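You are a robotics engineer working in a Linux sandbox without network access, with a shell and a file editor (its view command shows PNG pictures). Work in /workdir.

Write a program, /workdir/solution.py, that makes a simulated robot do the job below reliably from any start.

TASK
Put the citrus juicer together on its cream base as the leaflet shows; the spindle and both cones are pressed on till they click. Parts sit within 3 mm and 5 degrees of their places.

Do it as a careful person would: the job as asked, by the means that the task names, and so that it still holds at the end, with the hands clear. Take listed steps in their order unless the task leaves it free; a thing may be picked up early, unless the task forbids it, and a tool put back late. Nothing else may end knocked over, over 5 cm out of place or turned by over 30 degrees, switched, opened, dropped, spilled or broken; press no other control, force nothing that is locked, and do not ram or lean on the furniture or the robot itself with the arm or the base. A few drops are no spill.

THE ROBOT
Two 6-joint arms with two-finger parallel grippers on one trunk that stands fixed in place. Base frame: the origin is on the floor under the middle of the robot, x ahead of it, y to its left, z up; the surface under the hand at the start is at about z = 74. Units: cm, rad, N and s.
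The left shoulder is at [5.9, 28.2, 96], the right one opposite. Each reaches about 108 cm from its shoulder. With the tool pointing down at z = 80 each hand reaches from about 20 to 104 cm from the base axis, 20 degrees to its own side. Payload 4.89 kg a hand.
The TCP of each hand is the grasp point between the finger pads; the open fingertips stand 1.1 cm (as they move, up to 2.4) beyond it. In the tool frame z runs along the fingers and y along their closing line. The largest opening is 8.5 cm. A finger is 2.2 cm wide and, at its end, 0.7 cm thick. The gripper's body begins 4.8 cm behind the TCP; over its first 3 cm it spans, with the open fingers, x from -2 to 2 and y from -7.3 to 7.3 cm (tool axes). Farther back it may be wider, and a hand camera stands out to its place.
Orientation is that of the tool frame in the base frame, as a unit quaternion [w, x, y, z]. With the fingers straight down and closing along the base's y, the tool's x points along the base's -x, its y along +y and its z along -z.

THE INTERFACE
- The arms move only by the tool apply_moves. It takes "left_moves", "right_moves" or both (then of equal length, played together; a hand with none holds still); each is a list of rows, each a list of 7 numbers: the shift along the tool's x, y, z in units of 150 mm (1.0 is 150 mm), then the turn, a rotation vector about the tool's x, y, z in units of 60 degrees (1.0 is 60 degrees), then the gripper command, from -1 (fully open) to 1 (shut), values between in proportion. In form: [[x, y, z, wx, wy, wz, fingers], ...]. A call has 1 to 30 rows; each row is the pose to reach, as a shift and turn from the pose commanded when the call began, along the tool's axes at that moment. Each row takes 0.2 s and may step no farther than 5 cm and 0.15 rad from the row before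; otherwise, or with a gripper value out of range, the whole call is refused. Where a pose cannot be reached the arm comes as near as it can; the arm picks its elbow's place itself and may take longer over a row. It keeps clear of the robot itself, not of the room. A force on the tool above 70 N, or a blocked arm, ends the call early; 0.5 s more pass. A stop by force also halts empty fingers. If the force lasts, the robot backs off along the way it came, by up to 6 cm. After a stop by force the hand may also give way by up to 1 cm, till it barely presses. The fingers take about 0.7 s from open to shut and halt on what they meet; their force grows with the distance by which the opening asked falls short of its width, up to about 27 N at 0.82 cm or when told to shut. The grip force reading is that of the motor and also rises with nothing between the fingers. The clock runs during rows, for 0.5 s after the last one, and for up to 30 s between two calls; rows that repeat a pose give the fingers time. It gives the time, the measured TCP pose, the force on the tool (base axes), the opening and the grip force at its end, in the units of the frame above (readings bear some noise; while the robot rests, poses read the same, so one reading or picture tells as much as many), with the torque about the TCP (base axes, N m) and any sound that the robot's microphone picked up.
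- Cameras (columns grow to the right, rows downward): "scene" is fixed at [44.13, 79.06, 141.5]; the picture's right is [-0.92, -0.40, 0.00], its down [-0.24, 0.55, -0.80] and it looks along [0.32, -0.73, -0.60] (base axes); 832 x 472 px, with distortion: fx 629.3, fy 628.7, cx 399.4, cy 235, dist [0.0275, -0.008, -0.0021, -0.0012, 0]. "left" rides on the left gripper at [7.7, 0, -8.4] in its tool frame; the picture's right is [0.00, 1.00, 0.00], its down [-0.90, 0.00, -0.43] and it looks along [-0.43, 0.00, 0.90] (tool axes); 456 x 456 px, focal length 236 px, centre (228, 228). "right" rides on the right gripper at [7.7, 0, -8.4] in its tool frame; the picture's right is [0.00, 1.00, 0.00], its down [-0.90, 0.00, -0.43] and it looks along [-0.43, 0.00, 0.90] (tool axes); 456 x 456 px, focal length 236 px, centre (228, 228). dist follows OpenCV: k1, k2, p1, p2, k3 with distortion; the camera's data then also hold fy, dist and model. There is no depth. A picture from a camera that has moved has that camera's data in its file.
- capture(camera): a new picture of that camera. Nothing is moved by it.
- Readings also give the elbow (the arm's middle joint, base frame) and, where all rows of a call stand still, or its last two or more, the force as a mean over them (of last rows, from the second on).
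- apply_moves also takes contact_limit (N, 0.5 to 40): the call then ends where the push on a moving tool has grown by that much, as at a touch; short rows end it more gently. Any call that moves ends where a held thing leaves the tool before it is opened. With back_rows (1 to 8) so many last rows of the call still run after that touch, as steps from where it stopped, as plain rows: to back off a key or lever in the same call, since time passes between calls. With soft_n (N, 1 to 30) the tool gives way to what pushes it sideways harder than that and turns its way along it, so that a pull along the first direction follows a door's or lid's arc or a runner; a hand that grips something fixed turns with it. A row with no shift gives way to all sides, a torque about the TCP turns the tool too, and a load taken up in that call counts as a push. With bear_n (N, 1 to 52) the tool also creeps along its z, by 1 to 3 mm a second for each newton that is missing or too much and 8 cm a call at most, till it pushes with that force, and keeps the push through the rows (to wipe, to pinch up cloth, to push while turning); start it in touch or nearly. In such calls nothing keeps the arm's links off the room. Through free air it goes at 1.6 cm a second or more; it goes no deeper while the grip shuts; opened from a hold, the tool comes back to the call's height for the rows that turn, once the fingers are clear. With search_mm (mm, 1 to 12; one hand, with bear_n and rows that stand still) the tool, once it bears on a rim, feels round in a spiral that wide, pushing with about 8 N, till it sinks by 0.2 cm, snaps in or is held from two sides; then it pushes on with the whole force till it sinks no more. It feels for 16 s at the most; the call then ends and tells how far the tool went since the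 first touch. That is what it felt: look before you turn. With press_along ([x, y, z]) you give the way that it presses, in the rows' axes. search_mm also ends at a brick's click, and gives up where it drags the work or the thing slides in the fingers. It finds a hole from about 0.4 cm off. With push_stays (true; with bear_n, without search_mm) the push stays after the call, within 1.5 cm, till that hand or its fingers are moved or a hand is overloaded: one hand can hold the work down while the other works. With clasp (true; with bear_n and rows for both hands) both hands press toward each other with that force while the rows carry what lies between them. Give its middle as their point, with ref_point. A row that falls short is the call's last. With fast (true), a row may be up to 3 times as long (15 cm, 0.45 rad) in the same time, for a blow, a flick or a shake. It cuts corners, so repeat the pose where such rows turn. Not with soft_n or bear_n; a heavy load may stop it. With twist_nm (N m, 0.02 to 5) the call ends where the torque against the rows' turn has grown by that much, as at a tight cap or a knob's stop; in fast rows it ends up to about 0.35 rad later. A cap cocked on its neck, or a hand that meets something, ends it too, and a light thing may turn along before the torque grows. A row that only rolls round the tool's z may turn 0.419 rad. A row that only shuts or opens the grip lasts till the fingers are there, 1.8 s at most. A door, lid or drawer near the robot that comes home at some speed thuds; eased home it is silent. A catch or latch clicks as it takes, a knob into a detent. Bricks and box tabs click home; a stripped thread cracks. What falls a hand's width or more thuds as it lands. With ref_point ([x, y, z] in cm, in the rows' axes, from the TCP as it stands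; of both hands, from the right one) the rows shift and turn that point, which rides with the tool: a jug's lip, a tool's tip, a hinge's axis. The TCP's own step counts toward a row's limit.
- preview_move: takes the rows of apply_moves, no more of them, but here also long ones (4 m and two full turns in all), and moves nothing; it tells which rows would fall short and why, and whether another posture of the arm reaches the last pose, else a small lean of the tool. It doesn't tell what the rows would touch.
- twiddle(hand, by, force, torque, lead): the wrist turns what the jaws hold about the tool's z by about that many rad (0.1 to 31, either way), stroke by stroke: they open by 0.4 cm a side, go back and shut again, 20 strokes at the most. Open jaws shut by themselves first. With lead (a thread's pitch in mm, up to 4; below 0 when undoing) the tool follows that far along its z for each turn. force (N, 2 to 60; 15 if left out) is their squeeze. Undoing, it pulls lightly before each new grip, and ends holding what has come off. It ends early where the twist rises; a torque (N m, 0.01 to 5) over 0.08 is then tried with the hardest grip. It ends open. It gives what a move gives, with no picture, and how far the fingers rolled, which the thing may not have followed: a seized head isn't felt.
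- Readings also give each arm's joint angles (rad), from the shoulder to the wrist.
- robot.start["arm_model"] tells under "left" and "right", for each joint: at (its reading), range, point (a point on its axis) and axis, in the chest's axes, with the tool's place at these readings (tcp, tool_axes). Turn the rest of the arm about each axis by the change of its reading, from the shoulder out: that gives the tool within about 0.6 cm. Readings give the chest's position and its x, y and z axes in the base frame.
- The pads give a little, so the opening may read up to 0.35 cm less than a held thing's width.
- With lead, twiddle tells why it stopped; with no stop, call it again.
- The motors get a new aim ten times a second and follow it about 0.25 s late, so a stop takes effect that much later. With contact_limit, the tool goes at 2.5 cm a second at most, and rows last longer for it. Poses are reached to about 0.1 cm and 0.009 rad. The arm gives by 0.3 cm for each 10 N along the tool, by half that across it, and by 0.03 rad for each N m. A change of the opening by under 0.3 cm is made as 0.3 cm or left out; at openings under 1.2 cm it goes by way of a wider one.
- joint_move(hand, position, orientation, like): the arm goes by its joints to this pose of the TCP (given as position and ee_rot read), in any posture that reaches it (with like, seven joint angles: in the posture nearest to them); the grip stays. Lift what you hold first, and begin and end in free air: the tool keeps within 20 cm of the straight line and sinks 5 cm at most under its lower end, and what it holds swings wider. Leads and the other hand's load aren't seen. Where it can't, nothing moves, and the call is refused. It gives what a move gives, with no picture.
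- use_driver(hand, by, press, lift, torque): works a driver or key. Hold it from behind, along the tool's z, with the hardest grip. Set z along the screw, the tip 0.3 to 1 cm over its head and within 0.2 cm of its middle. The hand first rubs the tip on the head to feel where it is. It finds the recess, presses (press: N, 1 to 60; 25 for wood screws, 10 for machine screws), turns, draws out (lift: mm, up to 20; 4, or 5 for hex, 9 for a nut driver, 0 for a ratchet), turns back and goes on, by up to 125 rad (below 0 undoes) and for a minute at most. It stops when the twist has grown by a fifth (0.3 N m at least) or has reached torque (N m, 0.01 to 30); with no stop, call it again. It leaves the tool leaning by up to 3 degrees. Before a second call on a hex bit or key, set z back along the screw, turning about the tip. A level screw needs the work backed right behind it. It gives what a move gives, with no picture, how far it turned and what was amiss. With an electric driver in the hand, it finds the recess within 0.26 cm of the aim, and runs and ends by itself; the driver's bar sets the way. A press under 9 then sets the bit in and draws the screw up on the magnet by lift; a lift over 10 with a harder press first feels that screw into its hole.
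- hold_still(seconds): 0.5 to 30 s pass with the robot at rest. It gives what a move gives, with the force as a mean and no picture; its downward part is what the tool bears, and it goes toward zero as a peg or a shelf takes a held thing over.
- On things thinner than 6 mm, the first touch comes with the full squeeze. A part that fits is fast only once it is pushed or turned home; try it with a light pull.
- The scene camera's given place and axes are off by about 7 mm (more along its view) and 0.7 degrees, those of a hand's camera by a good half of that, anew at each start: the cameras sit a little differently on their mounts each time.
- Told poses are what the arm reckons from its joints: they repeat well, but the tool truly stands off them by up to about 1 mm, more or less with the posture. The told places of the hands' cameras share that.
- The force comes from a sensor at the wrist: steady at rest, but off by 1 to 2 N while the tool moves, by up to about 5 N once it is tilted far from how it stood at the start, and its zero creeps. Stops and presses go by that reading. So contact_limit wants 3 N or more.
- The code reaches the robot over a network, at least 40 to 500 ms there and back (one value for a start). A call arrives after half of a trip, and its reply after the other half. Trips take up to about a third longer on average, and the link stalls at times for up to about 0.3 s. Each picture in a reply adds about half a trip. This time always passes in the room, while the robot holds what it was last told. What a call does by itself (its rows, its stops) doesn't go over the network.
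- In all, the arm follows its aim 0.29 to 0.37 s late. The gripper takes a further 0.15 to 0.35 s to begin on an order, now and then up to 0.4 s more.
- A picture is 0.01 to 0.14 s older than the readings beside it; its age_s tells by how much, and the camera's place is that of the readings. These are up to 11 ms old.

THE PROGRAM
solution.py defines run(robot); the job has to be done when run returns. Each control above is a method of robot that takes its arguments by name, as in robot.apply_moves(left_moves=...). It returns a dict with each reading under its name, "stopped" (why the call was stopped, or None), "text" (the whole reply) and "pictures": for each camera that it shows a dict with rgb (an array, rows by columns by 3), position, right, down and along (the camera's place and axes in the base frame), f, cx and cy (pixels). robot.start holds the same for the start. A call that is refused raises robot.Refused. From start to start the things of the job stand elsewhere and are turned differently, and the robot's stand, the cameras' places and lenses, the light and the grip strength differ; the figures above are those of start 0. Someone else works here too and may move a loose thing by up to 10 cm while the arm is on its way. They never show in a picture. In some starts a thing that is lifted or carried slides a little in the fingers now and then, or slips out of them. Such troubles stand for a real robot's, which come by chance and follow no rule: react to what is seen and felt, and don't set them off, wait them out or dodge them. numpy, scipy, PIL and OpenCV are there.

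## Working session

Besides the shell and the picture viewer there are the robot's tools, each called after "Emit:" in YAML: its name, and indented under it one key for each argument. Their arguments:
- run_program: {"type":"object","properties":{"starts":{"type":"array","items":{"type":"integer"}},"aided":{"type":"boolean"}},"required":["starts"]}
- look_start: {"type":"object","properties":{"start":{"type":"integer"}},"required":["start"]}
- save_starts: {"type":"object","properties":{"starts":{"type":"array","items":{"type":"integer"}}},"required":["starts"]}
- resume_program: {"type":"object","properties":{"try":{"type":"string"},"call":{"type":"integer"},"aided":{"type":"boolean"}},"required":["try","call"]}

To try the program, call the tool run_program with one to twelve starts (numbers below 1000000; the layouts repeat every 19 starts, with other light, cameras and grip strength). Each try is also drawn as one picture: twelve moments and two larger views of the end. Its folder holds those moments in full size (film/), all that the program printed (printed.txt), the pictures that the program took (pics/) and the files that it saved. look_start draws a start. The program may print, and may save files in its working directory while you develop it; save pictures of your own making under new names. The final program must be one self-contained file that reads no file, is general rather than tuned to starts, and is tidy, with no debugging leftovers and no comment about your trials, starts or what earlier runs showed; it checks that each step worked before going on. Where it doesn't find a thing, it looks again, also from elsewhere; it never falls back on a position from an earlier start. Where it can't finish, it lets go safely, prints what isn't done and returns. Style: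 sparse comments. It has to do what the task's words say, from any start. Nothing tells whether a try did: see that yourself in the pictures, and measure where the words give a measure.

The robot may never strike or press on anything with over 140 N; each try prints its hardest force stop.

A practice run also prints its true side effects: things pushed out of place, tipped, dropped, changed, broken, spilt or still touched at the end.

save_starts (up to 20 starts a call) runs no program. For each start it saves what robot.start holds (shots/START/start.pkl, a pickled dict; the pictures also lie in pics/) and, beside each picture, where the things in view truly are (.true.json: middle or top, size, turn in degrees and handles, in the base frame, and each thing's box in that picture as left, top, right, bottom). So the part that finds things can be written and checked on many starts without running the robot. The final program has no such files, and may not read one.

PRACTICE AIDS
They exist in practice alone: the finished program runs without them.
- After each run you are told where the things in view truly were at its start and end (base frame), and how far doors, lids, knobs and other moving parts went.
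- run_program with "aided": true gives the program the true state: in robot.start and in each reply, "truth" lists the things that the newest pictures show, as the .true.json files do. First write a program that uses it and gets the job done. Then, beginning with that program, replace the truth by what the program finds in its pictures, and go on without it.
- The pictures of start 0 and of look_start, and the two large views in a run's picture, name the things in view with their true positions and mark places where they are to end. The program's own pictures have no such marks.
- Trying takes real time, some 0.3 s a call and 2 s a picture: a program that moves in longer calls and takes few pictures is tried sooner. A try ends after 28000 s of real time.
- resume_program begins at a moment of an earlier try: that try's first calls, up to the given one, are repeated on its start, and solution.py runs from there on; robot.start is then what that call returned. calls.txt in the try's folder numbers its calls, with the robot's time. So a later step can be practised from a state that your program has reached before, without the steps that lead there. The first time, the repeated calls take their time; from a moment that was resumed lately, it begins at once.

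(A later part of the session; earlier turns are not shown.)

View /workdir/tmp/m.png

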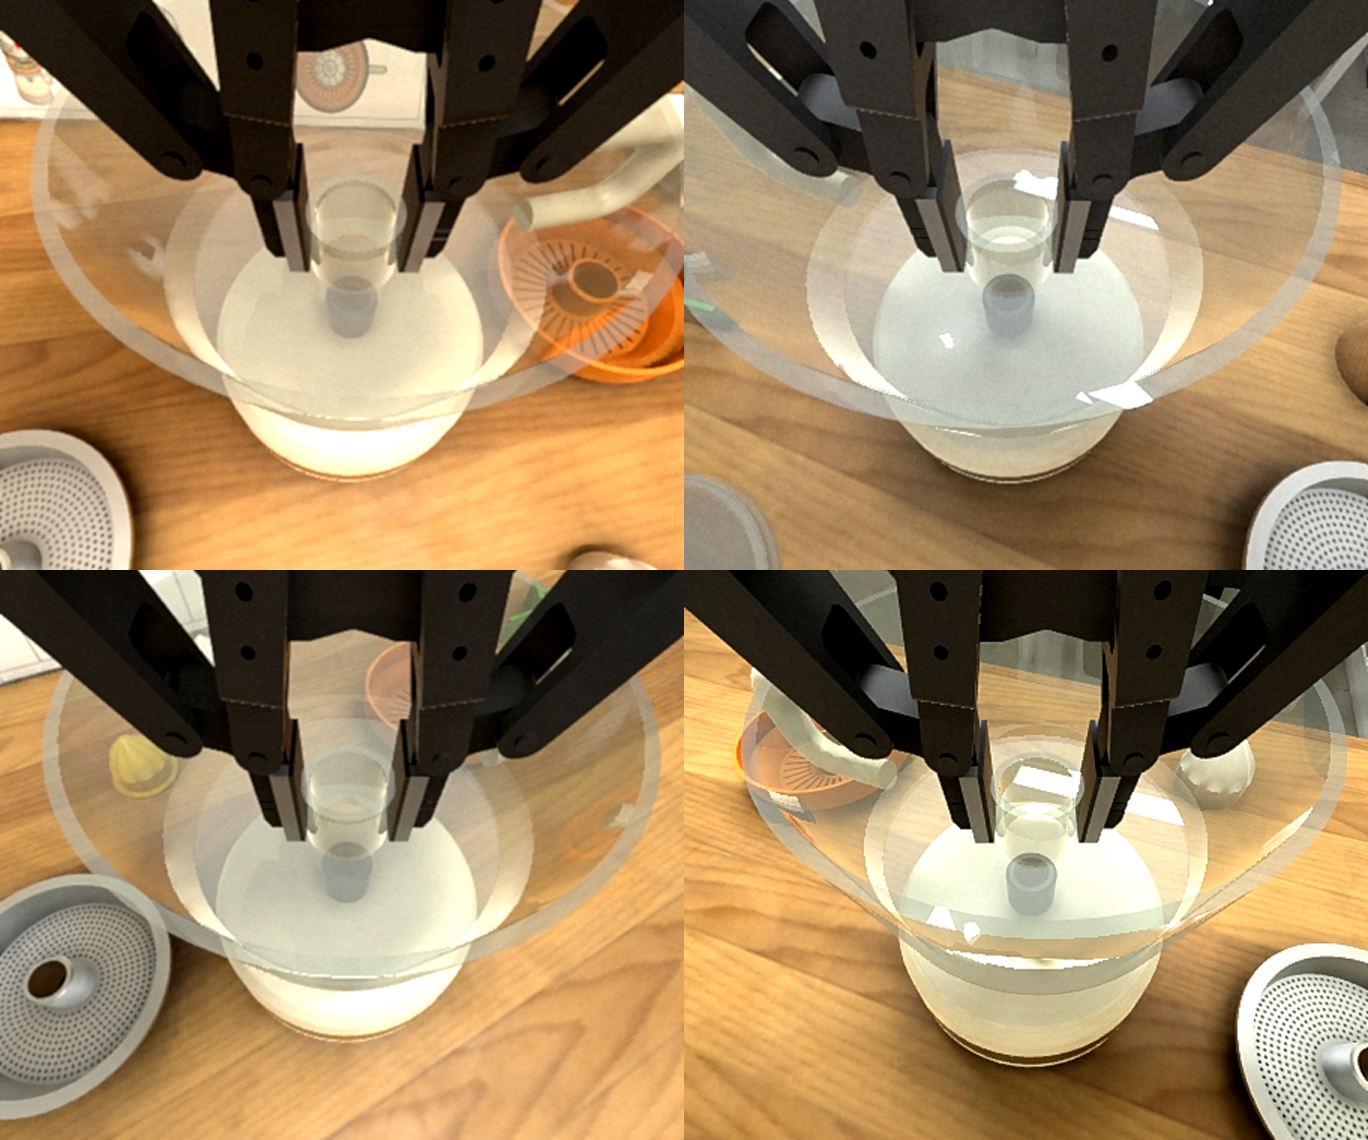

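```bash
cd /workdir && cat build.sh && wc -l src/* && cat src/a_geom.py src/b_parts.py src/c_vision.py
```

```text
#!/bin/bash
cd /workdir
cat src/[a-y]_*.py > solution.py
[ "$1" = dev ] && cat src/z_dev.py >> solution.py
python3 -m py_compile solution.py && wc -l solution.py
  105 src/a_geom.py
  155 src/b_parts.py
   79 src/c_vision.py
   74 src/d_fit.py
  165 src/e_find.py
  118 src/f_arm.py
  164 src/g_room.py
  376 src/h_job.py
   33 src/z_dev.py
 1269 total
"""Assembles the citrus juicer with two arms, guided by the hand cameras and the wrist force."""
from contextlib import suppress
from copy import copy
from dataclasses import dataclass
from itertools import cycle, islice, product

import cv2
import numpy as np
from scipy.optimize import least_squares
from scipy.spatial.transform import Rotation

TABLE = 74.0
UP = np.array([0.0, 0.0, 1.0])
OPENING = 1.8  # how much wider than a part the fingers stand before they take it
HAND_CAMERA = np.array([8.2, 0.0, -10.1])


def unit(v):
    return v / np.maximum(np.linalg.norm(v, axis=-1, keepdims=True), 1e-9)


def turn(vector):
    return Rotation.from_rotvec(vector).as_matrix()


def circle(degrees):
    """Level unit vectors with these headings."""
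    angle = np.radians(degrees)
    return np.stack([np.cos(angle), np.sin(angle), 0.0 * angle], -1)


def wrap(degrees):
    return (degrees + 180) % 360 - 180


def heading(v):
    return np.degrees(np.arctan2(v[..., 1], v[..., 0]))


def level(v):
    return v * [1, 1, 0]


def pointing(yaw, lean=0.0):
    """Tool axes with the fingers down, leaning by `lean` degrees toward the heading `yaw`."""
    return Rotation.from_euler("ZY", [yaw, 180 - lean], degrees=True).as_matrix()


@dataclass
class Pose:
    p: np.ndarray
    R: np.ndarray

    def __matmul__(self, other):
        if isinstance(other, Pose):
            return Pose(self @ other.p, self.R @ other.R)
        return self.p + np.asarray(other) @ self.R.T

    def __add__(self, shift):
        return Pose(self.p + shift, self.R)

    def __sub__(self, shift):
        return Pose(self.p - shift, self.R)

    @property
    def inverse(self):
        return Pose(-self.R.T @ self.p, self.R.T)

    @property
    def tilt(self):
        return np.degrees(np.arccos(np.clip(self.R[2, 2], -1, 1)))


def upright(x, y, z=TABLE, yaw=0.0):
    return Pose(np.array([x, y, z], float), turn(UP * np.radians(yaw)))


def tipped(place, tilt, azimuth):
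    """A pose whose z leans by `tilt` toward `azimuth`, with its y level."""
    return Pose(place, Rotation.from_euler("ZY", [azimuth, tilt], degrees=True).as_matrix())


def fingertip(gap):
    """How far the fingertips stand beyond the TCP at this opening."""
    return float(np.interp(gap, [1.2, 2.6, 4, 5.5, 7, 8.5], [2.43, 2.4, 2.28, 2.03, 1.65, 1.1]))


def finger_hulls(gap):
    """Corners of the convex pieces of the fingers and palm, in the tool frame."""
    y, z = gap / 2, fingertip(gap)
    pad = [(y, z), (y + 0.7, z), (y + 1.45, z - 0.6), (y + 1.45, z - 3.9), (y, z - 3.9)]
    link = [(y, z - 3.5), (y + 1.5, z - 3.4), (y + 3.3, z - 4.3), (7.3, -7.0), (7.3, -9.0), (0.5, -8.0)]
    palm = [(0, -4.8), (2.0, -4.8), (3.8, -8.0), (0, -9.0)]
    return [np.array([(sx * half, sy * a, b) for a, b in outline for sx in (-1, 1)])
            for outline, half in ((pad, 1.15), (link, 1.9), (palm, 1.9)) for sy in (-1, 1)]


def hand_balls(gap):
    """Balls (x, y, z, radius) that fill the gripper, its camera and the wrist, in the tool frame."""
    y, z = gap / 2, fingertip(gap)
    finger = [(-0.6, y + 0.45, z - 0.55, 0.55), (0.6, y + 0.45, z - 0.55, 0.55), (0, y + 0.6, z - 1.8, 1.1),
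              (0, y + 1.0, z - 3.3, 1.3), (0, y + 1.7, z - 5.3, 1.9), (0, 4.4 + 0.13 * gap, -7.5, 2.2)]
    body = [(0, 0, -7, 2.5), (-4.4, 0, -10.4, 2.3), (5.5, 0, -11.5, 1.8), (*HAND_CAMERA, 2.8)]
    wrist = [(0, 0, -11, 4), (0, 0, -15, 4.2), (0, 0, -20, 4.6), (0, 0, -25, 5)]
    return np.vstack([finger, np.array(finger) * [1, -1, 1, 1], body, wrist])


FACES = circle(np.arange(-90, 91, 15))[:, :2]


class Shape:
    """A solid of revolution. Outline corners are (radius, height), with a third item where they show as a ring."""

    def __init__(self, outline, clear=False, lines=()):
        self.corners = np.array([corner[:2] for corner in outline], float)
        self.rings = [i for i, corner in enumerate(outline) if len(corner) > 2]
        self.clear = clear
        self.lines = np.array(lines, float).reshape(-1, 2, 3)
        ends = self.lines.reshape(-1, 3)
        spokes = np.column_stack([np.hypot(ends[:, 0], ends[:, 1]), ends[:, 2]])
        self.hull = np.vstack([self.corners, spokes, spokes * [1, 0]])
        self.radius, self.height = self.hull.max(0)

    def distance(self, points):
        """How far each point is from the convex hull, at the least."""
        flat = np.stack([np.hypot(points[..., 0], points[..., 1]), points[..., 2]], -1)
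        return (flat @ FACES.T - (self.hull @ FACES.T).max(0)).max(-1)

    def cloud(self):
        """Points spread over the rims and the underside."""
        rims = [self.hull[i] for i in set((self.hull @ FACES[::2].T).argmax(0))]
        rims += [(r, 0) for r in np.arange(0, self.radius - 1.5, 2)]
        return np.vstack([r * circle(np.linspace(0, 360, int(2 + 3 * r), endpoint=False)) + z * UP for r, z in rims])

    def hides(self, points, eye):
        """Whether the solid lies between each point and the eye."""
        if self.clear:
            return np.zeros(len(points), bool)
        ray = eye - points
        rise = np.where(np.abs(ray[:, 2:]) < 1e-3, 1e-3, ray[:, 2:])
        (r, z), (dr, dz) = self.corners[:-1].T, np.diff(self.corners, axis=0).T
        s0, s1 = (z - points[:, 2:]) / rise, dz / rise
        h0, h1 = points[:, None, :2] + s0[..., None] * ray[:, None, :2], s1[..., None] * ray[:, None, :2]
        a, b, c = (h1 * h1).sum(2) - dr * dr, (h0 * h1).sum(2) - r * dr, (h0 * h0).sum(2) - r * r
        a = np.where(np.abs(a) < 1e-9, 1e-9, a)
        square = b * b - a * c
        u = (np.array([-1, 1])[:, None, None] * np.sqrt(np.abs(square)) - b) / a
        ahead = (s0 + u * s1) * np.linalg.norm(ray, axis=1, keepdims=True) > 0.12
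        return ((square > 0) & (u >= 0) & (u <= 1) & ahead).any((0, 2))

    def edges(self, eye):
        """Points and tangents of the rings and contours that an eye at this place sees."""
        points, tangents = [], []
        faces = np.diff(self.corners, axis=0)
        for i, (r, z) in enumerate(self.corners[1:-1], 1):
            angles = np.linspace(0, 360, int(22 + 10 * r), endpoint=False)
            if i not in self.rings:
                out = circle(angles) @ eye - r
                below, above = (dz * out - dr * (eye[2] - z) > 0 for dr, dz in faces[i - 1:i + 1])
                angles = angles[(below != above) & (r > 0.8 * self.corners[self.corners[:, 1] >= z, 0].max())]
            points.append(r * circle(angles) + z * UP)
            tangents.append(circle(angles + 90))
        lines = list(self.lines)
        away, bearing = np.hypot(*eye[:2]), np.degrees(np.arctan2(eye[1], eye[0]))
        for (r, z), (dr, dz) in zip(self.corners, faces):
            cosine = (r + dr / dz * (eye[2] - z)) / max(away, 1e-3) if dz > 0.35 else 1
            if abs(cosine) < 0.9:
                for side in circle(bearing + np.array([-1, 1]) * np.degrees(np.arccos(cosine))):
                    lines.append((r * side + z * UP, (r + dr) * side + (z + dz) * UP))
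        for a, b in lines:
            count = int(2 + 2.5 * np.linalg.norm(b - a))
            points.append(a + (np.arange(count)[:, None] + 0.5) / count * (b - a))
            tangents.append(np.tile(unit(b - a), (count, 1)))
        points, tangents = np.vstack(points), np.vstack(tangents)
        seen = ~self.hides(points, eye)
        return points[seen], tangents[seen]


class Group:
    """Shapes that are fitted as one, each with its pose in the group."""

    def __init__(self, members):
        self.members = members

    def edges(self, eye):
        points, tangents = [], []
        for shape, pose in self.members:
            own, along = shape.edges(pose.inverse @ eye)
            points.append(pose @ own)
            tangents.append(along @ pose.R.T)
        points, tangents = np.vstack(points), np.vstack(tangents)
        seen = ~hidden(points, eye, self.members)
        return points[seen], tangents[seen]


def hidden(points, eye, solids):
    covered = np.zeros(len(points), bool)
    for shape, pose in solids:
        covered |= shape.hides(pose.inverse @ points, pose.inverse @ eye)
    return covered


RING = True
BLADE = np.array([[(1.5, side, 2.25), (4.7, side, 2.25)] for side in (-0.16, 0.16)])
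SHAPES = {
    "base": Shape([(0, 0), (7.3, 0), (7.23, 3.92, RING), (7, 5.95), (6.52, 6.81), (1.13, 6.88, RING),
                   (1.17, 8.98, RING), (0.78, 9.21, RING), (0.72, 9.07), (0.65, 7), (0, 7)]),
    "jug": Shape([(1.22, 0), (5.93, 0, RING), (6.82, 6.44, RING), (6.51, 6.46), (5.88, 0.14), (1.54, 0.4),
                  (1.55, 2.94, RING), (1.24, 2.94, RING), (1.22, 0)], clear=True),
    "spindle": Shape([(0, 0), (0.58, 0, RING), (0.61, 6.9), (0.98, 6.91), (1.01, 7.78, RING), (0.61, 7.78),
                      (0.61, 10.73, RING), (0, 10.9)]),
    "sieve": Shape([(1.1, 0), (5.76, 0), (6.1, 2.28), (6.92, 2.21), (6.93, 2.25, RING), (6.09, 2.26, RING),
                    (5.56, 0.36, RING), (1.42, 0.5), (1.29, 2.47), (1.06, 2.46, RING), (1.1, 0)]),
    "basket": Shape([(1.5, 0), (5.1, 0), (5.7, 1.65), (6.89, 1.41), (6.9, 3.36, RING), (6.58, 3.36, RING), (6.5, 2.3),
                     (5.63, 1.77, RING), (5, 0.37, RING), (1.73, 0.6), (1.72, 2.8), (1.46, 2.47, RING), (1.5, 0)]),
    "paddle": Shape([(0.65, 1.8), (1.2, 1.8), (1.21, 3.2, RING), (0.64, 3.2, RING), (0.65, 1.8)],
                    lines=[BLADE @ turn(UP * np.radians(angle)).T for angle in (0, 120, 240)]),
    "small cone": Shape([(0, 1.6), (0.7, 1.6), (0.75, 0, RING), (2.7, 0), (2.71, 0.3, RING), (2.19, 0.28, RING),
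                         (2.22, 1.5, RING), (1.88, 2.25), (1.18, 3.12), (0, 3.76)]),
    "large cone": Shape([(0, 3), (2.3, 1.4), (2.3, 0, RING), (2.92, 0), (2.92, 2.06), (2.41, 3.27), (1.63, 4.25),
                         (0, 5.67)]),
    "lid": Shape([(6.3, 0), (6.3, 0.8), (7.37, 0.99), (7.37, 1.02, RING), (6.81, 1.4), (5.89, 5.9, RING), (3.46, 8.07),
                  (1.08, 7.89, RING), (1.3, 9.82, RING), (0, 10)]),
    "block": Shape([(0, 0), (3.49, 0), (3.49, 3.17, RING), (0.73, 3.27, RING), (0.75, 0.6), (0, 0.6)]),
    "handle": Shape([(0, 1.2), (1.3, 1.2), (1.3, 6.0), (0, 6.0)], clear=True),
}
HANDLE_PLACES = [upright(r, 0, 0) for r in (7.8, 9.9)]
HANDLE_BAR = np.array([(8.0, 5.0), (8.8, 5.0), (9.6, 4.8), (10.3, 4.1)])
IN_BLOCK = upright(0, 0, 0.6)


@dataclass(frozen=True)
class Part:
    colour: tuple  # brightness, warmth and greenness, each against the counter's wood
    probes: tuple  # rings (radius, height) where that colour shows from above
    contrast: float  # least edge strength of a true outline
    seat: float = 0.0  # height of the foot above the counter, once assembled
    leeway: float = 0.0  # if it comes to rest farther above its seat than this, it has caught on a rim
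    tips: float = 0.0  # height of the fingertips above the foot, when gripped
    width: float = 0.0  # width at the grip
    clicks: bool = False
    period: int = 0  # turn after which it looks the same again; 0 if it is round
    tumbles: tuple = ()  # tilts at which it can come to lie


PARTS = {
    "base": Part((0.53, -0.17, 0.01), ((3, 7), (5.5, 7)), 0.42),
    "jug": Part((0.0, -0.12, 0.0), ((3.2, 3), (5, 5)), 0.2, 7.0, 1.0, 0.8, 3.1, period=360),
    "spindle": Part((0.46, -0.19, 0.0), ((0.2, 10.5), (0.7, 7.7)), 0.28, 7.0, 1.1, 8.05, 1.2, True, tumbles=(87,)),
    "sieve": Part((0.15, -0.19, 0.0), ((3.5, 0.5), (6.4, 2.5)), 0.4, 11.5, 0.8, 0.8, 2.75),
    "basket": Part((-0.15, 0.11, -0.06), ((3.5, 0.6), (6, 2.3)), 0.38, 12.3, 0.7, 0.85, 3.5),
    "paddle": Part((-0.14, -0.13, 0.29), ((0.92, 3.25),), 0.27, 13.0, 0.8, 2.35, 2.35, period=120),
    "small cone": Part((0.2, 0.05, 0.14), ((0.8, 3), (1.7, 1.8)), 0.3, 16.3, 0.8, 0.45, 4.3, True,
                       tumbles=(110, 135)),
    "large cone": Part((0.5, -0.19, 0.0), ((1, 4.5), (2.2, 2.5)), 0.42, 16.6, 0.7, 0.35, 5.7, True,
                       tumbles=(95, 128)),
    "lid": Part((0.13, -0.16, 0.01), ((3, 8), (5, 6)), 0.33, 14.9, 0.45, 8.5, 2.5),
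}
ORDER = list(PARTS)[1:]
LEAFLET_HEADING = -90


class View:
    """One picture of a hand camera, with its edge and colour features."""

    def __init__(self, picture, tool, gap, mount):
        self.told = Pose(np.array(picture["position"], float),
                         np.column_stack([picture["right"], picture["down"], picture["along"]]))
        self.focal = picture["f"]
        self.centre = np.array([picture["cx"], picture["cy"]]) - 0.5
        self.tool, self.gap, self.mount = tool, gap, mount
        rgb = picture["rgb"].astype(np.float32)
        self.size = rgb.shape[:2]
        red, green, blue = cv2.split(cv2.GaussianBlur(rgb, (0, 0), 0.6))
        total = red + green + blue + 30
        self.colour = cv2.merge([np.log(total), (red - blue) / total, (2 * green - red - blue) / total])
        light = total / cv2.GaussianBlur(total, (0, 0), 12)
        self.features = cv2.merge([light, 3 * self.colour[..., 1], 2 * self.colour[..., 2]])
        dx, dy = (cv2.Sobel(self.features, cv2.CV_32F, *order, scale=1 / 8) for order in ((1, 0), (0, 1)))
        self.tensor = cv2.merge([(dx * dx).sum(2), (dx * dy).sum(2), (dy * dy).sum(2)])
        self.free = self.outside_fingers()
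        self.colour -= self.wood_colour()

    def camera(self, mount=None):
        mount = self.mount if mount is None else mount
        return self.told @ Pose(mount[:3], turn(mount[3:]))

    def project(self, points, mount=None):
        local = self.camera(mount).inverse @ points
        return local[..., :2] / np.maximum(local[..., 2:], 0.5) * self.focal + self.centre

    def outside_fingers(self):
        mask = np.ones(self.size, np.uint8)
        for hull in finger_hulls(self.gap):
            cv2.fillConvexPoly(mask, cv2.convexHull(self.project(self.tool @ hull).astype(np.int32)), 0)
        margin = 7 if self.mount.any() else 25
        mask = cv2.erode(mask, np.ones((margin, margin), np.uint8))
        return np.pad(mask[3:-3, 3:-3], 3).astype(np.float32)

    def wood_colour(self):
        colours = self.colour[self.free > 0][::7]
        colours = colours[(colours[:, 1] > 0.14) & (colours[:, 1] < 0.32) & (np.abs(colours[:, 2]) < 0.05)]
        return np.median(colours, 0) if len(colours) else 0

    def likeness(self, colour, tolerance=(0.3, 0.05, 0.05)):
        difference = (self.colour - np.float32(colour)) / np.float32(tolerance)
        return np.exp(-0.5 * (difference ** 2).sum(2)) * self.free

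    @staticmethod
    def sample(image, pixels):
        flat = pixels.reshape(-1, pixels.shape[-2], 2).astype(np.float32)
        values = cv2.remap(image, flat, None, cv2.INTER_LINEAR)
        return values.reshape(pixels.shape[:-1] + image.shape[2:])

    def sees(self, pixels):
        return self.sample(self.free, pixels) > 0.9

    def edge_strength(self, pixels, normals):
        """From 0 to 1: how clearly an edge with this normal runs through each pixel."""
        xx, xy, yy = np.moveaxis(self.sample(self.tensor, pixels), -1, 0)
        nx, ny = normals[..., 0], normals[..., 1]
        across = np.maximum(xx * nx * nx + 2 * xy * nx * ny + yy * ny * ny, 0)
        strength = np.maximum(np.sqrt(across) - 1.5 * np.sqrt(np.maximum(xx + yy - across, 0)), 0)
        return strength / (strength + 0.04)

    def nearest_edges(self, pixels, normals, reach):
        """The signed distance along each normal to the likeliest edge, and its weight."""
        steps = np.arange(-reach - 1.5, reach + 1.6, 0.5)
        line = pixels[:, None] + steps[:, None] * normals[:, None]
        side = normals[:, None, ::-1] * [1, -1]
        profile = sum(self.sample(self.features, line + k * side) for k in (-1, 0, 1)) / 3
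        slope = np.linalg.norm(profile[:, 2:] - profile[:, :-2], axis=2)
        before, here, after = slope[:, :-2], slope[:, 1:-1], slope[:, 2:]
        steps = steps[2:-2]
        peaks = np.sqrt(here) * (here >= before) * (here > after) * np.exp(-(steps / reach) ** 2)
        pick = np.arange(len(pixels)), peaks.argmax(1)
        a, b, c = before[pick], here[pick], after[pick]
        distance = steps[pick[1]] + 0.25 * np.clip((c - a) / np.maximum(2 * b - a - c, 1e-6), -1, 1)
        return distance, (peaks[pick] > 0) * b ** 2 / (b ** 2 + 0.05 ** 2)
```

```bash
cd /workdir && cat src/d_fit.py src/e_find.py
```

```text
def outline(view, shape, pose, cover=()):
    """The shape's visible edge points, with their pixels and normals in the view."""
    eye = view.camera().p
    points, tangents = shape.edges(pose.inverse @ eye)
    seen = ~hidden(pose @ points, eye, cover)
    points, tangents = points[seen], tangents[seen]
    pixels = view.project(pose @ points)
    normals = unit(view.project(pose @ (points + 0.02 * tangents)) - pixels)[:, ::-1] * [1, -1]
    return points, pixels, normals


def matches(view, shape, pose, reach, cover=()):
    """Model points, the image edges found for them, the edges' normals and their weights."""
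    points, pixels, normals = outline(view, shape, pose, cover)
    if not len(points):
        return points, pixels, normals, np.zeros(0)
    distance, weight = view.nearest_edges(pixels, normals, reach)
    return points, pixels + distance[:, None] * normals, normals, weight * view.sees(pixels)


def shifted(pose, frame, change):
    return frame @ Pose(change[:3], turn(change[3:])) @ frame.inverse @ pose


def search(view, shape, pose, frame, span, cover=()):
    """The pose with the clearest edges, within `span` (cm and rad along the frame's axes) of the given one."""
    points, _, normals = outline(view, shape, pose, cover)
    if len(points) < 10:
        return pose
    every = 1 + len(points) // 160
    local, normals = frame.inverse @ pose @ points[::every], normals[::every]
    step = 1.4 * np.linalg.norm(view.camera().p - frame.p) / view.focal
    steps = np.repeat([step, step / np.linalg.norm(local, axis=1).max()], 3)
    while np.prod(2 * np.ceil(span / steps) + 1) > 14000:
        steps *= 1.1
    axes = [np.linspace(-s, s, int(2 * n + 1)) for s, n in zip(span, np.ceil(span / steps))]
    changes = np.stack(np.meshgrid(*axes), -1).reshape(-1, 6)
    pixels = view.project(frame @ (local @ turn(changes[:, 3:]).transpose(0, 2, 1) + changes[:, None, :3]))
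    seen = view.sees(pixels)
    scores = (view.edge_strength(pixels, normals) * seen).sum(1) / (seen.sum(1) + 0.1 * len(local))
    scores -= 0.03 * ((changes / np.maximum(span, 1e-9)) ** 2).max(1)
    return shifted(pose, frame, changes[scores.argmax()])


def refine(view, shape, pose, frame, spread, cover=(), guess=None):
    """Fits the pose to the edges; `spread` is how far it may be expected to stray from the guess."""
    free = np.flatnonzero(spread)
    ways = np.diag(spread)[free]
    guess = pose if guess is None else guess
    offset = frame.inverse @ pose @ guess.inverse @ frame
    change = np.r_[offset.p, Rotation.from_matrix(offset.R).as_rotvec()]

    def misfit(step):
        total = change + step @ ways
        errors = ((view.project(shifted(guess, frame, total) @ points) - found) * normals).sum(1)
        damped = errors / (1 + (errors / 0.4) ** 2) ** 0.3
        return np.r_[damped * weight * 8 / np.sqrt(weight.sum() + 10), total[free] / ways.sum(1)]

    for reach in (2.5, 2.0, 1.5, 1.5):
        points, found, normals, weight = matches(view, shape, pose, reach, cover)
        change += least_squares(misfit, np.zeros(len(free)), ftol=1e-4).x @ ways
        pose = shifted(guess, frame, change)
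    return pose


def support(view, shape, pose, cover=()):
    """How strongly and evenly edges run along the visible outline, and the share of it that is in view."""
    _, pixels, normals = outline(view, shape, pose, cover)
    seen = view.sees(pixels) if len(pixels) else np.zeros(1, bool)
    if seen.sum() < 10:
        return 0.0, 0.0
    return np.sqrt(view.edge_strength(pixels, normals)[seen]).mean() ** 2, seen.mean()


GRID = np.stack(np.meshgrid(np.arange(38, 118, 0.5), np.arange(-70, 70, 0.5), [TABLE], indexing="ij"), -1)[:, :, 0]


def resting(name, place, tilt, azimuth):
    """The pose of a part that lies on the counter with its middle over this place."""
    pose = tipped(np.zeros(3), tilt, azimuth)
    lowest = (pose @ SHAPES[name].cloud())[:, 2].min()
    return pose + level(place - pose @ (SHAPES[name].height / 2 * UP)) + (TABLE - lowest) * UP


def patches(view, like, inside, around, count=5):
    """Scores and places on the counter where a colour covers the inside points and not those around."""
    fill, spill = (sum(view.sample(like, view.project(GRID + point)) for point in points) / len(points)
                   for points in (inside, around))
    score = fill - 0.7 * spill
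    peaks = np.argwhere((score == cv2.dilate(score, np.ones((7, 7), np.uint8))) & (score > 0.15))
    return sorted(((score[i, j], GRID[i, j]) for i, j in peaks), key=lambda patch: -patch[0])[:count]


def probes(name):
    return np.vstack([r * circle(np.arange(0, 360, 45)) + z * UP for r, z in PARTS[name].probes])


def round_patches(view, name):
    r, z = PARTS[name].probes[-1]
    around = (1.3 * r + 2.2) * circle(np.arange(0, 360, 45)) + z * UP
    return [place for _, place in patches(view, view.likeness(PARTS[name].colour), probes(name), around)]


def search_upright(view, shape, place, span, cover):
    """The upright pose with the clearest edges near this place, with any blades turned to match."""
    spin = 0.13 * (shape is SHAPES["paddle"])
    poses = [upright(*place, yaw) for yaw in (range(0, 120, 15) if spin else [0])]
    poses = [search(view, shape, pose, pose, [*span, 0, 0, spin], cover) for pose in poses]
    pose = max(poses, key=lambda pose: support(view, shape, pose, cover)[0])
    return refine(view, shape, pose, pose, [*span, 0, 0, spin], cover)


def standing_guesses(view, name, others):
    shape, foot = SHAPES[name], upright(0, 0, 0)
    span = 1.0 + (shape.radius > 5)
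    if name == "spindle":
        shape, foot = Group([(SHAPES["block"], foot), (shape, IN_BLOCK)]), IN_BLOCK
    for place in round_patches(view, name):
        pose = search_upright(view, shape, place, [span, span, 0], others)
        yield pose @ foot, *support(view, shape, pose, others)


def lying_guesses(view, name, others):
    shape = SHAPES[name]
    if name == "spindle":
        like, bars = view.likeness(PARTS[name].colour), []
        for azimuth in range(0, 180, 10):
            bar = np.linspace(-4.5, 4.5, 5)[:, None] * circle(azimuth) + UP
            around = np.vstack([bar + side * circle(azimuth + 90) for side in (-2, 2)])
            bars += [(score, place, azimuth) for score, place in patches(view, like, bar, around, 2)]
        bars.sort(key=lambda bar: -bar[0])
        starts = [[(place, azimuth), (place, azimuth + 180)] for _, place, azimuth in bars[:6]]
    else:
        starts = [[(place, azimuth) for azimuth in range(0, 360, 30)] for place in round_patches(view, name)[:3]]
    for options in starts:
        poses = [resting(name, place, tilt, azimuth) for (place, azimuth), tilt in product(options, PARTS[name].tumbles)]
        poses = [search(view, shape, pose, middle(name, pose), [1.5, 1.5, 0, 0, 0, 0.2], others) for pose in poses]
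        pose = max(poses, key=lambda pose: support(view, shape, pose, others)[0])
        pose = refine_lying(view, name, pose, others)
        yield pose, *support(view, shape, pose, others)


def middle(name, pose):
    return upright(*pose @ (SHAPES[name].height / 2 * UP), heading(pose.R[:, 2]))


def refine_lying(view, name, pose, cover):
    roll = 0.02 if name == "spindle" else 0.2
    pose = refine(view, SHAPES[name], pose, middle(name, pose), [1, 1, roll, 0, roll, 0.2], cover)
    return tipped(pose.p, pose.tilt, heading(pose.R[:, 2]))


def colour_match(view, name, pose):
    pixels = view.project(pose @ probes(name))
    seen = view.sees(pixels)
    return view.sample(view.likeness(PARTS[name].colour), pixels)[seen].mean() if seen.sum() > 3 else 0.0


def spot(views, name, others, lying=False):
    """The likeliest pose of a part on the counter, clear of the other solids, or None."""
    best, found = 0, None
    for view in views:
        guesses = list(standing_guesses(view, name, others))
        if lying and PARTS[name].tumbles:
            guesses += lying_guesses(view, name, others)
        for pose, strength, share in guesses:
            colour = colour_match(view, name, pose)
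            score = strength * share * min(colour, 0.5)
            if strength > PARTS[name].contrast and share > 0.55 and colour > 0.2 and score > best:
                if not overlaps(name, pose, others):
                    best, found = score, pose
    return found


def overlaps(name, pose, others):
    points = pose @ np.vstack([SHAPES[name].cloud(), SHAPES[name].height / 2 * UP])
    return any(shape.distance(place.inverse @ points).min() < -1 for shape, place in others)


def track(view, name, guess, span, spread, cover=(), frame=None):
    """The part's pose near the guess, or None if the picture doesn't bear it out."""
    shape, frame = SHAPES[name], guess if frame is None else frame
    pose = refine(view, shape, search(view, shape, guess, frame, span, cover), frame, spread, cover, guess)
    return pose if support(view, shape, pose, cover)[0] > 0.6 * PARTS[name].contrast else None


def spot_on_top(view, name, seat, cover):
    """The pose of a part that lies on the stack, seated or askew, or None."""
    shape, spin = SHAPES[name], float(name == "paddle")
    level_pose = search_upright(view, shape, seat.p, [0.3, 0.3, 0.5], cover)
    poses = []
    for tilt, azimuth in [] if name == "spindle" else [(0, 0), *product((8, 16, 24), range(0, 360, 45))]:
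        pose = Pose(seat.p + 2 * UP, turn(np.radians(tilt) * circle(azimuth)) @ level_pose.R)
        poses.append(search(view, shape, pose, upright(*pose.p), [2, 2, 2, 0, 0, 0], cover))
    poses = [level_pose] + sorted(poses, key=lambda pose: -support(view, shape, pose, cover)[0])[:4]
    poses = [refine(view, shape, pose, pose, [0.3, 0.3, 0.4, 0.05, 0.05, 0.2 * spin], cover) for pose in poses]
    strengths = [support(view, shape, pose, cover)[0] * (colour_match(view, name, pose) > 0.15) for pose in poses]
    return poses[np.argmax(strengths)] if max(strengths) > max(0.8 * PARTS[name].contrast, 0.24) else None


def handle_heading(views, jug):
    """The heading along which a pale bar stands out from the jug."""
    headings = np.arange(0, 360, 2.0)
    bar = jug.p + HANDLE_BAR[:, :1] * circle(headings)[:, None] + HANDLE_BAR[:, 1:] * UP
    score = 0
    for view in views:
        pixels = view.project(bar + np.array([-1.3, 0, 1.3])[:, None, None, None] * circle(headings + 90)[:, None])
        left, middle, right = np.where(view.sees(pixels), view.sample(view.colour, pixels)[..., 1], np.nan)
        paler = np.nan_to_num(np.clip(np.fmin(left, right) - middle, 0, 0.1))
        score += paler.mean(1) + paler.min(1)
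    return headings[np.argmax(score + np.roll(score, 1) + np.roll(score, -1))]


def calibrate(views, base):
    """The camera's mount error and the base's pose that together fit all these views, or None."""
    shape, guess = SHAPES["base"], base
    poses = []
    for view in views:
        pose = search(view, shape, base, base, [2, 2, 0.8, 0, 0, 0])
        poses.append(refine(view, shape, pose, pose, [1, 1, 1, 0.03, 0.03, 0]))

    def misfit(values):
        errors = [((view.project(guess @ points + values[6:], values[:6]) - found) * normals).sum(1) * weight
                  for view, (points, found, normals, weight) in zip(views, edges)]
        return np.concatenate(errors + [values / [1, 1, 1, 0.03, 0.03, 0.03, 3, 3, 0.05]])

    values = np.zeros(9)
    for reach in (2.0, 2.5, 2.0, 1.5, 1.5):
        edges = [matches(view, shape, pose, reach) for view, pose in zip(views, poses)]
        values = least_squares(misfit, values, loss="cauchy", f_scale=0.5, x_scale="jac").x
        base = guess + values[6:]
        poses = [base] * len(views)
        for view in views:
            view.mount = values[:6]
    if all(support(view, shape, base)[0] > PARTS["base"].contrast for view in views):
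        return values[:6], base
    return None
```

```bash
cd /workdir && cat src/f_arm.py src/g_room.py
```

```text
class Mishap(Exception):
    """An attempt went wrong in a way that another attempt may mend."""


class Unfinished(Exception):
    """The job cannot go on."""


@dataclass
class Posture:
    pan: np.ndarray  # heading of the arm's plane
    stretch: np.ndarray  # from the shoulder to the wrist
    twist: np.ndarray  # angle of the last joint
    balls: np.ndarray  # centres of balls that fill wrist and forearm
    possible: np.ndarray


class Arm:
    REACH = 81.0
    TWIST = 165
    GIRTHS = np.array([4.6, 4.6, 6.1, 6.1, 5.5, 5.5, 5.5])

    def __init__(self, robot, name):
        self.robot, self.name = robot, name
        self.side = 1 if name == "left" else -1
        self.shoulder = np.array([6.0, 42.0 * self.side, 96.0])
        self.rest = Pose(np.array([45.0, 52.0 * self.side, 106.0]), pointing(10 * self.side))
        self.mount = np.zeros(6)
        self.command = -1.0
        self.clicks = 0
        self.read(robot.start)

    def read(self, reply):
        w, x, y, z = reply[f"{self.name}_ee_rot"]
        self.pose = Pose(np.array(reply[f"{self.name}_position"], float), Rotation.from_quat([x, y, z, w]).as_matrix())
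        self.gap = reply[f"{self.name}_finger_gap"]
        self.force = np.array(reply[f"{self.name}_ft_force"], float)
        self.clicks += "snap" in reply["text"]

    def posture(self, poses):
        """How the arm stands at each of these poses."""
        p, axes = np.array([pose.p for pose in poses]), np.array([pose.R for pose in poses])
        x, z = axes[..., 0], axes[..., 2]
        hand = p - 24.2 * z
        away = np.maximum(np.linalg.norm(level(hand - self.shoulder), axis=1), 14)
        pan = heading(hand - self.shoulder) + self.side * np.degrees(np.arcsin(13.55 / away))
        across = circle(pan + 90)
        link = unit(np.cross(z, across))
        inner, outer = hand - 10 * link, hand - 10 * link + 13.55 * self.side * across
        stretch, back = np.linalg.norm(self.shoulder - outer, axis=1), unit(self.shoulder - outer)
        bend = np.arccos(np.clip((stretch ** 2 - 270) / (78.4 * stretch), -1, 1))[:, None]
        forearm = np.cos(bend) * back + np.sin(bend) * np.cross(across, back)
        balls = np.stack([hand - 5 * link, inner - 2 * link, (inner + outer) / 2, outer + self.side * across,
                          outer + 7 * forearm, outer + 14 * forearm, outer + 22 * forearm], 1)
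        twist = np.degrees(np.arctan2((np.cross(link, x) * z).sum(1), -(link * x).sum(1)))
        camera = np.linalg.norm(balls[:, 2:] - (p + axes @ HAND_CAMERA)[:, None], axis=2).min(1)
        possible = (stretch > 25) & (stretch < self.REACH) & (np.abs(twist) < self.TWIST) & (camera > 10.5)
        return Posture(pan, stretch, twist, balls, possible)

    def attitude(self, pose):
        """The tool's lean as a rotation vector, and its roll, counted so that it never passes the wrist's stop."""
        swing = unit(np.cross(-UP, pose.R[:, 2])) * np.arccos(np.clip(-pose.R[2, 2], -1, 1))
        pan = self.posture([pose]).pan[0]
        return np.r_[swing, np.radians(pan + wrap(heading(-turn(-swing) @ pose.R[:, 0]) - pan))]

    def between(self, start, goal, step):
        a, b = self.attitude(start), self.attitude(goal)
        angle = np.linalg.norm((b - a)[:3]) + abs(b[3] - a[3])
        count = int(max(np.linalg.norm(goal.p - start.p) / step, angle / 0.12)) + 1
        shares = np.arange(1, count + 1)[:, None] / count
        places, attitudes = start.p + shares * (goal.p - start.p), a + shares * (b - a)
        axes = turn(attitudes[:, :3]) @ turn(attitudes[:, 3:] * UP) @ pointing(0)
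        return [Pose(p, R) for p, R in zip(places, axes)]

    def send(self, poses, **options):
        steps = [self.pose.inverse @ pose for pose in poses]
        rows = [np.r_[step.p / 15, Rotation.from_matrix(step.R).as_rotvec() * 3 / np.pi, self.command].tolist()
                for step in steps]
        reply = self.robot.apply_moves(**{f"{self.name}_moves": rows}, **options)
        self.read(reply)
        if "left the tool" in (reply["stopped"] or ""):
            raise Mishap("it slipped out of the hand")
        return reply["stopped"]

    def move(self, goal, step=4.0, **options):
        """Goes straight toward the goal and tells why it stopped early, if it did."""
        poses = self.between(self.pose, goal, step)
        for first in range(0, len(poses), 20):
            stopped = self.send(poses[first:first + 20], **options)
            if stopped:
                return stopped
        return None

    def go(self, goal, step=4.0, **options):
        stopped = self.move(goal, step, **options)
        if stopped or np.linalg.norm(self.pose.p - goal.p) > 0.8:
            raise Mishap(stopped or "the arm fell short")

    def grip(self, gap):
        self.command = float(np.clip(1 - gap / 4.25, -1, 1))
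        self.send([self.pose])

    def look(self):
        return View(self.robot.capture(camera=self.name)["pictures"][self.name], self.pose, self.gap, self.mount)

    def leaning(self, pose, least=0):
        """This pose, leant outward no more than the reach calls for."""
        axis = circle(heading(pose.p - self.shoulder) - 90)
        poses = [Pose(pose.p, turn(np.radians(angle) * axis) @ pose.R) for angle in range(least, least + 36, 5)]
        return poses[np.argmin(np.maximum(self.posture(poses).stretch, self.REACH - 1.5))]

    def viewpoints(self, veer=0):
        """Poses from which the camera takes in this arm's side of the counter; `veer` turns and shifts them."""
        return [Pose(np.array([x - abs(veer) / 10, y * self.side - veer / 5, z]), pointing(yaw * self.side + veer, lean))
                for x, y, z, yaw, lean in ((66, 36, 112, 0, 8), (84, 30, 108, 0, 15), (84, 10, 108, -20, 15),
                                           (60, 6, 112, 0, 0))]


class Room:
    """Where things stand, and ways for an arm that keep clear of them."""

    MARGIN = 1.5

    def __init__(self):
        self.poses = {}
        self.stack = ["base"]
        self.clutter = np.full(GRID.shape[:2], 50, np.float32)
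        self.counter = np.ones(GRID.shape[:2], bool)

    def solids(self, without=()):
        solids = [(SHAPES[name], pose) for name, pose in self.poses.items() if name not in without]
        if "jug" in self.poses and ("jug" not in without or "jug" in self.stack):
            solids += [(SHAPES["handle"], self.poses["jug"] @ place) for place in HANDLE_PLACES]
        return solids

    def stack_shape(self):
        base = self.poses["base"]
        return Group([(SHAPES[name], base.inverse @ self.poses[name]) for name in self.stack])

    def move_stack(self, base):
        shift = base.p - self.poses["base"].p
        for name in self.stack:
            self.poses[name] += shift

    def seat(self, name, yaw=LEAFLET_HEADING):
        x, y, z = self.poses["base"].p
        return upright(x, y, z + PARTS[name].seat, yaw)

    def on_stack(self, pose):
        return np.linalg.norm(level(pose.p - self.poses["base"].p)) < 6 and pose.p[2] > TABLE + 5

    def headroom(self, target):
        """How far above its target a part is carried in or out."""
        if self.on_stack(target):
            return max(self.poses[name].p[2] + SHAPES[name].height for name in self.stack) + 2 - target.p[2]
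        return 4.5 if 0.3 < target.p[2] - TABLE < 1 and target.tilt < 20 else 2.0

    def before(self, name):
        """The room as it will be when this part's turn comes."""
        room = copy(self)
        room.stack = ["base"] + ORDER[:ORDER.index(name)]
        room.poses = {**self.poses, **{part: self.seat(part) for part in room.stack}}
        return room

    def map_counter(self, views):
        """Marks the bare wood, and the leaflet and whatever else stands along the back."""
        cells = GRID.reshape(-1, 3)
        drums = [(Shape([(0, 0), (shape.radius + 1, 0), (shape.radius + 1, shape.height + 1), (0, shape.height + 1)]),
                  pose) for shape, pose in self.solids()]
        votes = np.zeros(GRID.shape[:2])
        for view in views:
            pixels = view.project(GRID)
            seen = view.sees(pixels) & ~hidden(cells, view.camera().p, drums).reshape(votes.shape)
            wood = view.sample(view.likeness((0, 0, 0), (0.8, 0.045, 0.02)), pixels) > 0.4
            votes += seen * np.where(wood, -1.5, 1)
        other = cv2.morphologyEx((votes > 0).astype(np.uint8), cv2.MORPH_OPEN, np.ones((7, 7), np.uint8))
        self.counter = cv2.distanceTransform(1 - other, cv2.DIST_L2, 5) > 20
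        _, labels = cv2.connectedComponents(other * (GRID[..., 0] > 70))
        back = (labels > 0) & np.isin(labels, labels[GRID[..., 0] > 112])
        self.clutter = np.minimum(0.5 * cv2.distanceTransform((~back).astype(np.uint8), cv2.DIST_L2, 5), 50)

    def free_place(self, name):
        """An open place on the counter, within easy reach and near the part."""
        places = GRID[self.counter & (np.abs(GRID[..., 0] - 64) < 12) & (np.abs(GRID[..., 1]) < 40)]
        if not len(places):
            raise Unfinished("there is no free place on the counter")
        free = np.min([shape.distance(pose.inverse @ (places + UP)) for shape, pose in self.solids((name,))], 0)
        far = np.linalg.norm(places - self.poses[name].p, axis=1)
        return places[np.argmax(np.minimum(free, SHAPES[name].radius + 9) - 0.05 * far)]

    def clearance(self, arm, poses, balls, without=()):
        """For each pose, how far the arm and these balls on its tool stay from everything; -inf if it can't be."""
        posture = arm.posture(poses)
        points = np.hstack([np.array([pose @ balls[:, :3] for pose in poses]), posture.balls])
        radii = np.r_[balls[:, 3], arm.GIRTHS]
        cells = np.clip((points - GRID[0, 0])[..., 1::-1] * 2, 0, np.array(GRID.shape[1::-1]) - 1)
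        distance = np.maximum(View.sample(self.clutter, cells), points[..., 2] - TABLE - 28)
        for shape, pose in self.solids(without):
            distance = np.minimum(distance, shape.distance(pose.inverse @ points))
        above = (points[..., 2] - radii > TABLE + np.where(radii < 1.5, -0.3, 0.7)).all(1)
        return np.where(posture.possible & above, (distance - radii).min(1), -np.inf)

    def route(self, arm, goal, balls, without=()):
        """The lowest way to the goal that rises, crosses and sinks clear of everything."""
        lifts = [arm.pose + height * UP for height in range(16)]
        start = lifts[np.argmax(self.clearance(arm, lifts, balls, without) > 0.3)]

        def passable(way, margin):
            poses = [pose for a, b in zip(way, way[1:]) for pose in arm.between(a, b, 2.0)]
            return self.clearance(arm, poses, balls, without).min() > margin

        def climbs(end, height):
            free = self.clearance(arm, [end], balls, without)[0]
            outward, inward = unit(level(end.p - self.poses["base"].p)), unit(level(arm.shoulder - end.p))
            for aside, back in product((0, 3, 6), (0, 6, 12)) if free > 0 else [(0, 0)]:
                top = end + aside * outward + back * inward + (height - end.p[2]) * UP
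                way = [end, end + aside * outward, arm.leaning(top)]
                if passable(way, min(self.MARGIN, free - 0.2)):
                    yield way

        for height in np.arange(max(start.p[2], goal.p[2]), 125, 2.5):
            for up, down in product(islice(climbs(start, height), 3), islice(climbs(goal, height), 3)):
                if passable([up[-1], down[-1]], self.MARGIN - 0.2):
                    return up + down[::-1]
        raise Mishap("there is no clear way")


@dataclass
class Plan:
    cost: float
    arm: Arm
    grasp: Pose  # the tool in the part's frame
    target: Pose  # where the part is to go


def grasp_pose(part, yaw, lean):
    axes, angle = pointing(yaw, lean), np.radians(lean)
    bite = 0.8 if abs(lean) <= 35 or part.width > 2 else 0.35
    height = part.tips + 1.1 * abs(np.sin(angle)) + bite * max(np.cos(angle), 0)
    return Pose(height * UP - (fingertip(part.width) - bite) * axes[:, 2], axes)


def rise(name, pose, tool):
    """How far the hand has to rise for its fingertips to be clear of the part."""
    tips = tool @ hand_balls(PARTS[name].width)[:2, :3]
    return (pose @ SHAPES[name].cloud())[:, 2].max() - tips[:, 2].min() + 2


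def plan_move(room, arms, name, target):
    """The easiest arm, grasp and heading for taking the part to the target, or None."""
    part, pose = PARTS[name], room.poses[name]
    balls, spins = hand_balls(part.width + OPENING), np.arange(0, 360, 10)

    def effort(arm, tools, place, height):
        without = (name, *room.stack) if room.on_stack(place) else (name,)
        poses = [tool + share * height * UP for share in (0, 0.5, 1) for tool in tools]
        free = room.clearance(arm, poses, balls, without).reshape(3, -1).min(0)
        posture = arm.posture(poses[-len(tools):])
        cost = 12 * np.maximum(2.5 - free, 0) + 3 * np.maximum(posture.stretch - 77, 0) + np.abs(posture.twist) / 25
        return np.where(free > 0.3, cost + [(180 - tool.tilt) / 2 for tool in tools], np.inf)

    steepest = 45 if pose.tilt < 45 else 65 if name == "spindle" else 150
    grasps = [grasp_pose(part, yaw, lean) for yaw in spins for lean in range(-steepest, steepest + 1, 5)]
    grasps = [grasp for grasp in grasps if abs((pose @ grasp).R[2, 1]) < 0.15
              and (pose @ grasp).tilt > 114 and (target @ grasp).tilt > 114]
    if not grasps:
        return None
    tools = [pose @ grasp for grasp in grasps]
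    height = rise(name, pose, max(tools, key=lambda tool: tool.tilt)) + 3
    takes = [(cost, arm, grasp) for arm in arms for cost, grasp in zip(effort(arm, tools, pose, height), grasps)]
    targets = [Pose(target.p, turn(np.radians(spin) * UP) @ target.R) for spin in spins]
    askew = 25 * (spins % part.period != 0) if part.period and room.on_stack(target) else 0
    best = Plan(np.inf, None, None, None)
    for cost, arm, grasp in sorted(takes, key=lambda take: take[0]):
        if cost >= best.cost:
            break
        costs = cost + askew + effort(arm, [place @ grasp for place in targets], target, room.headroom(target))
        if costs.min() < best.cost:
            best = Plan(costs.min(), arm, grasp, targets[costs.argmin()])
    return best if best.arm else None
```

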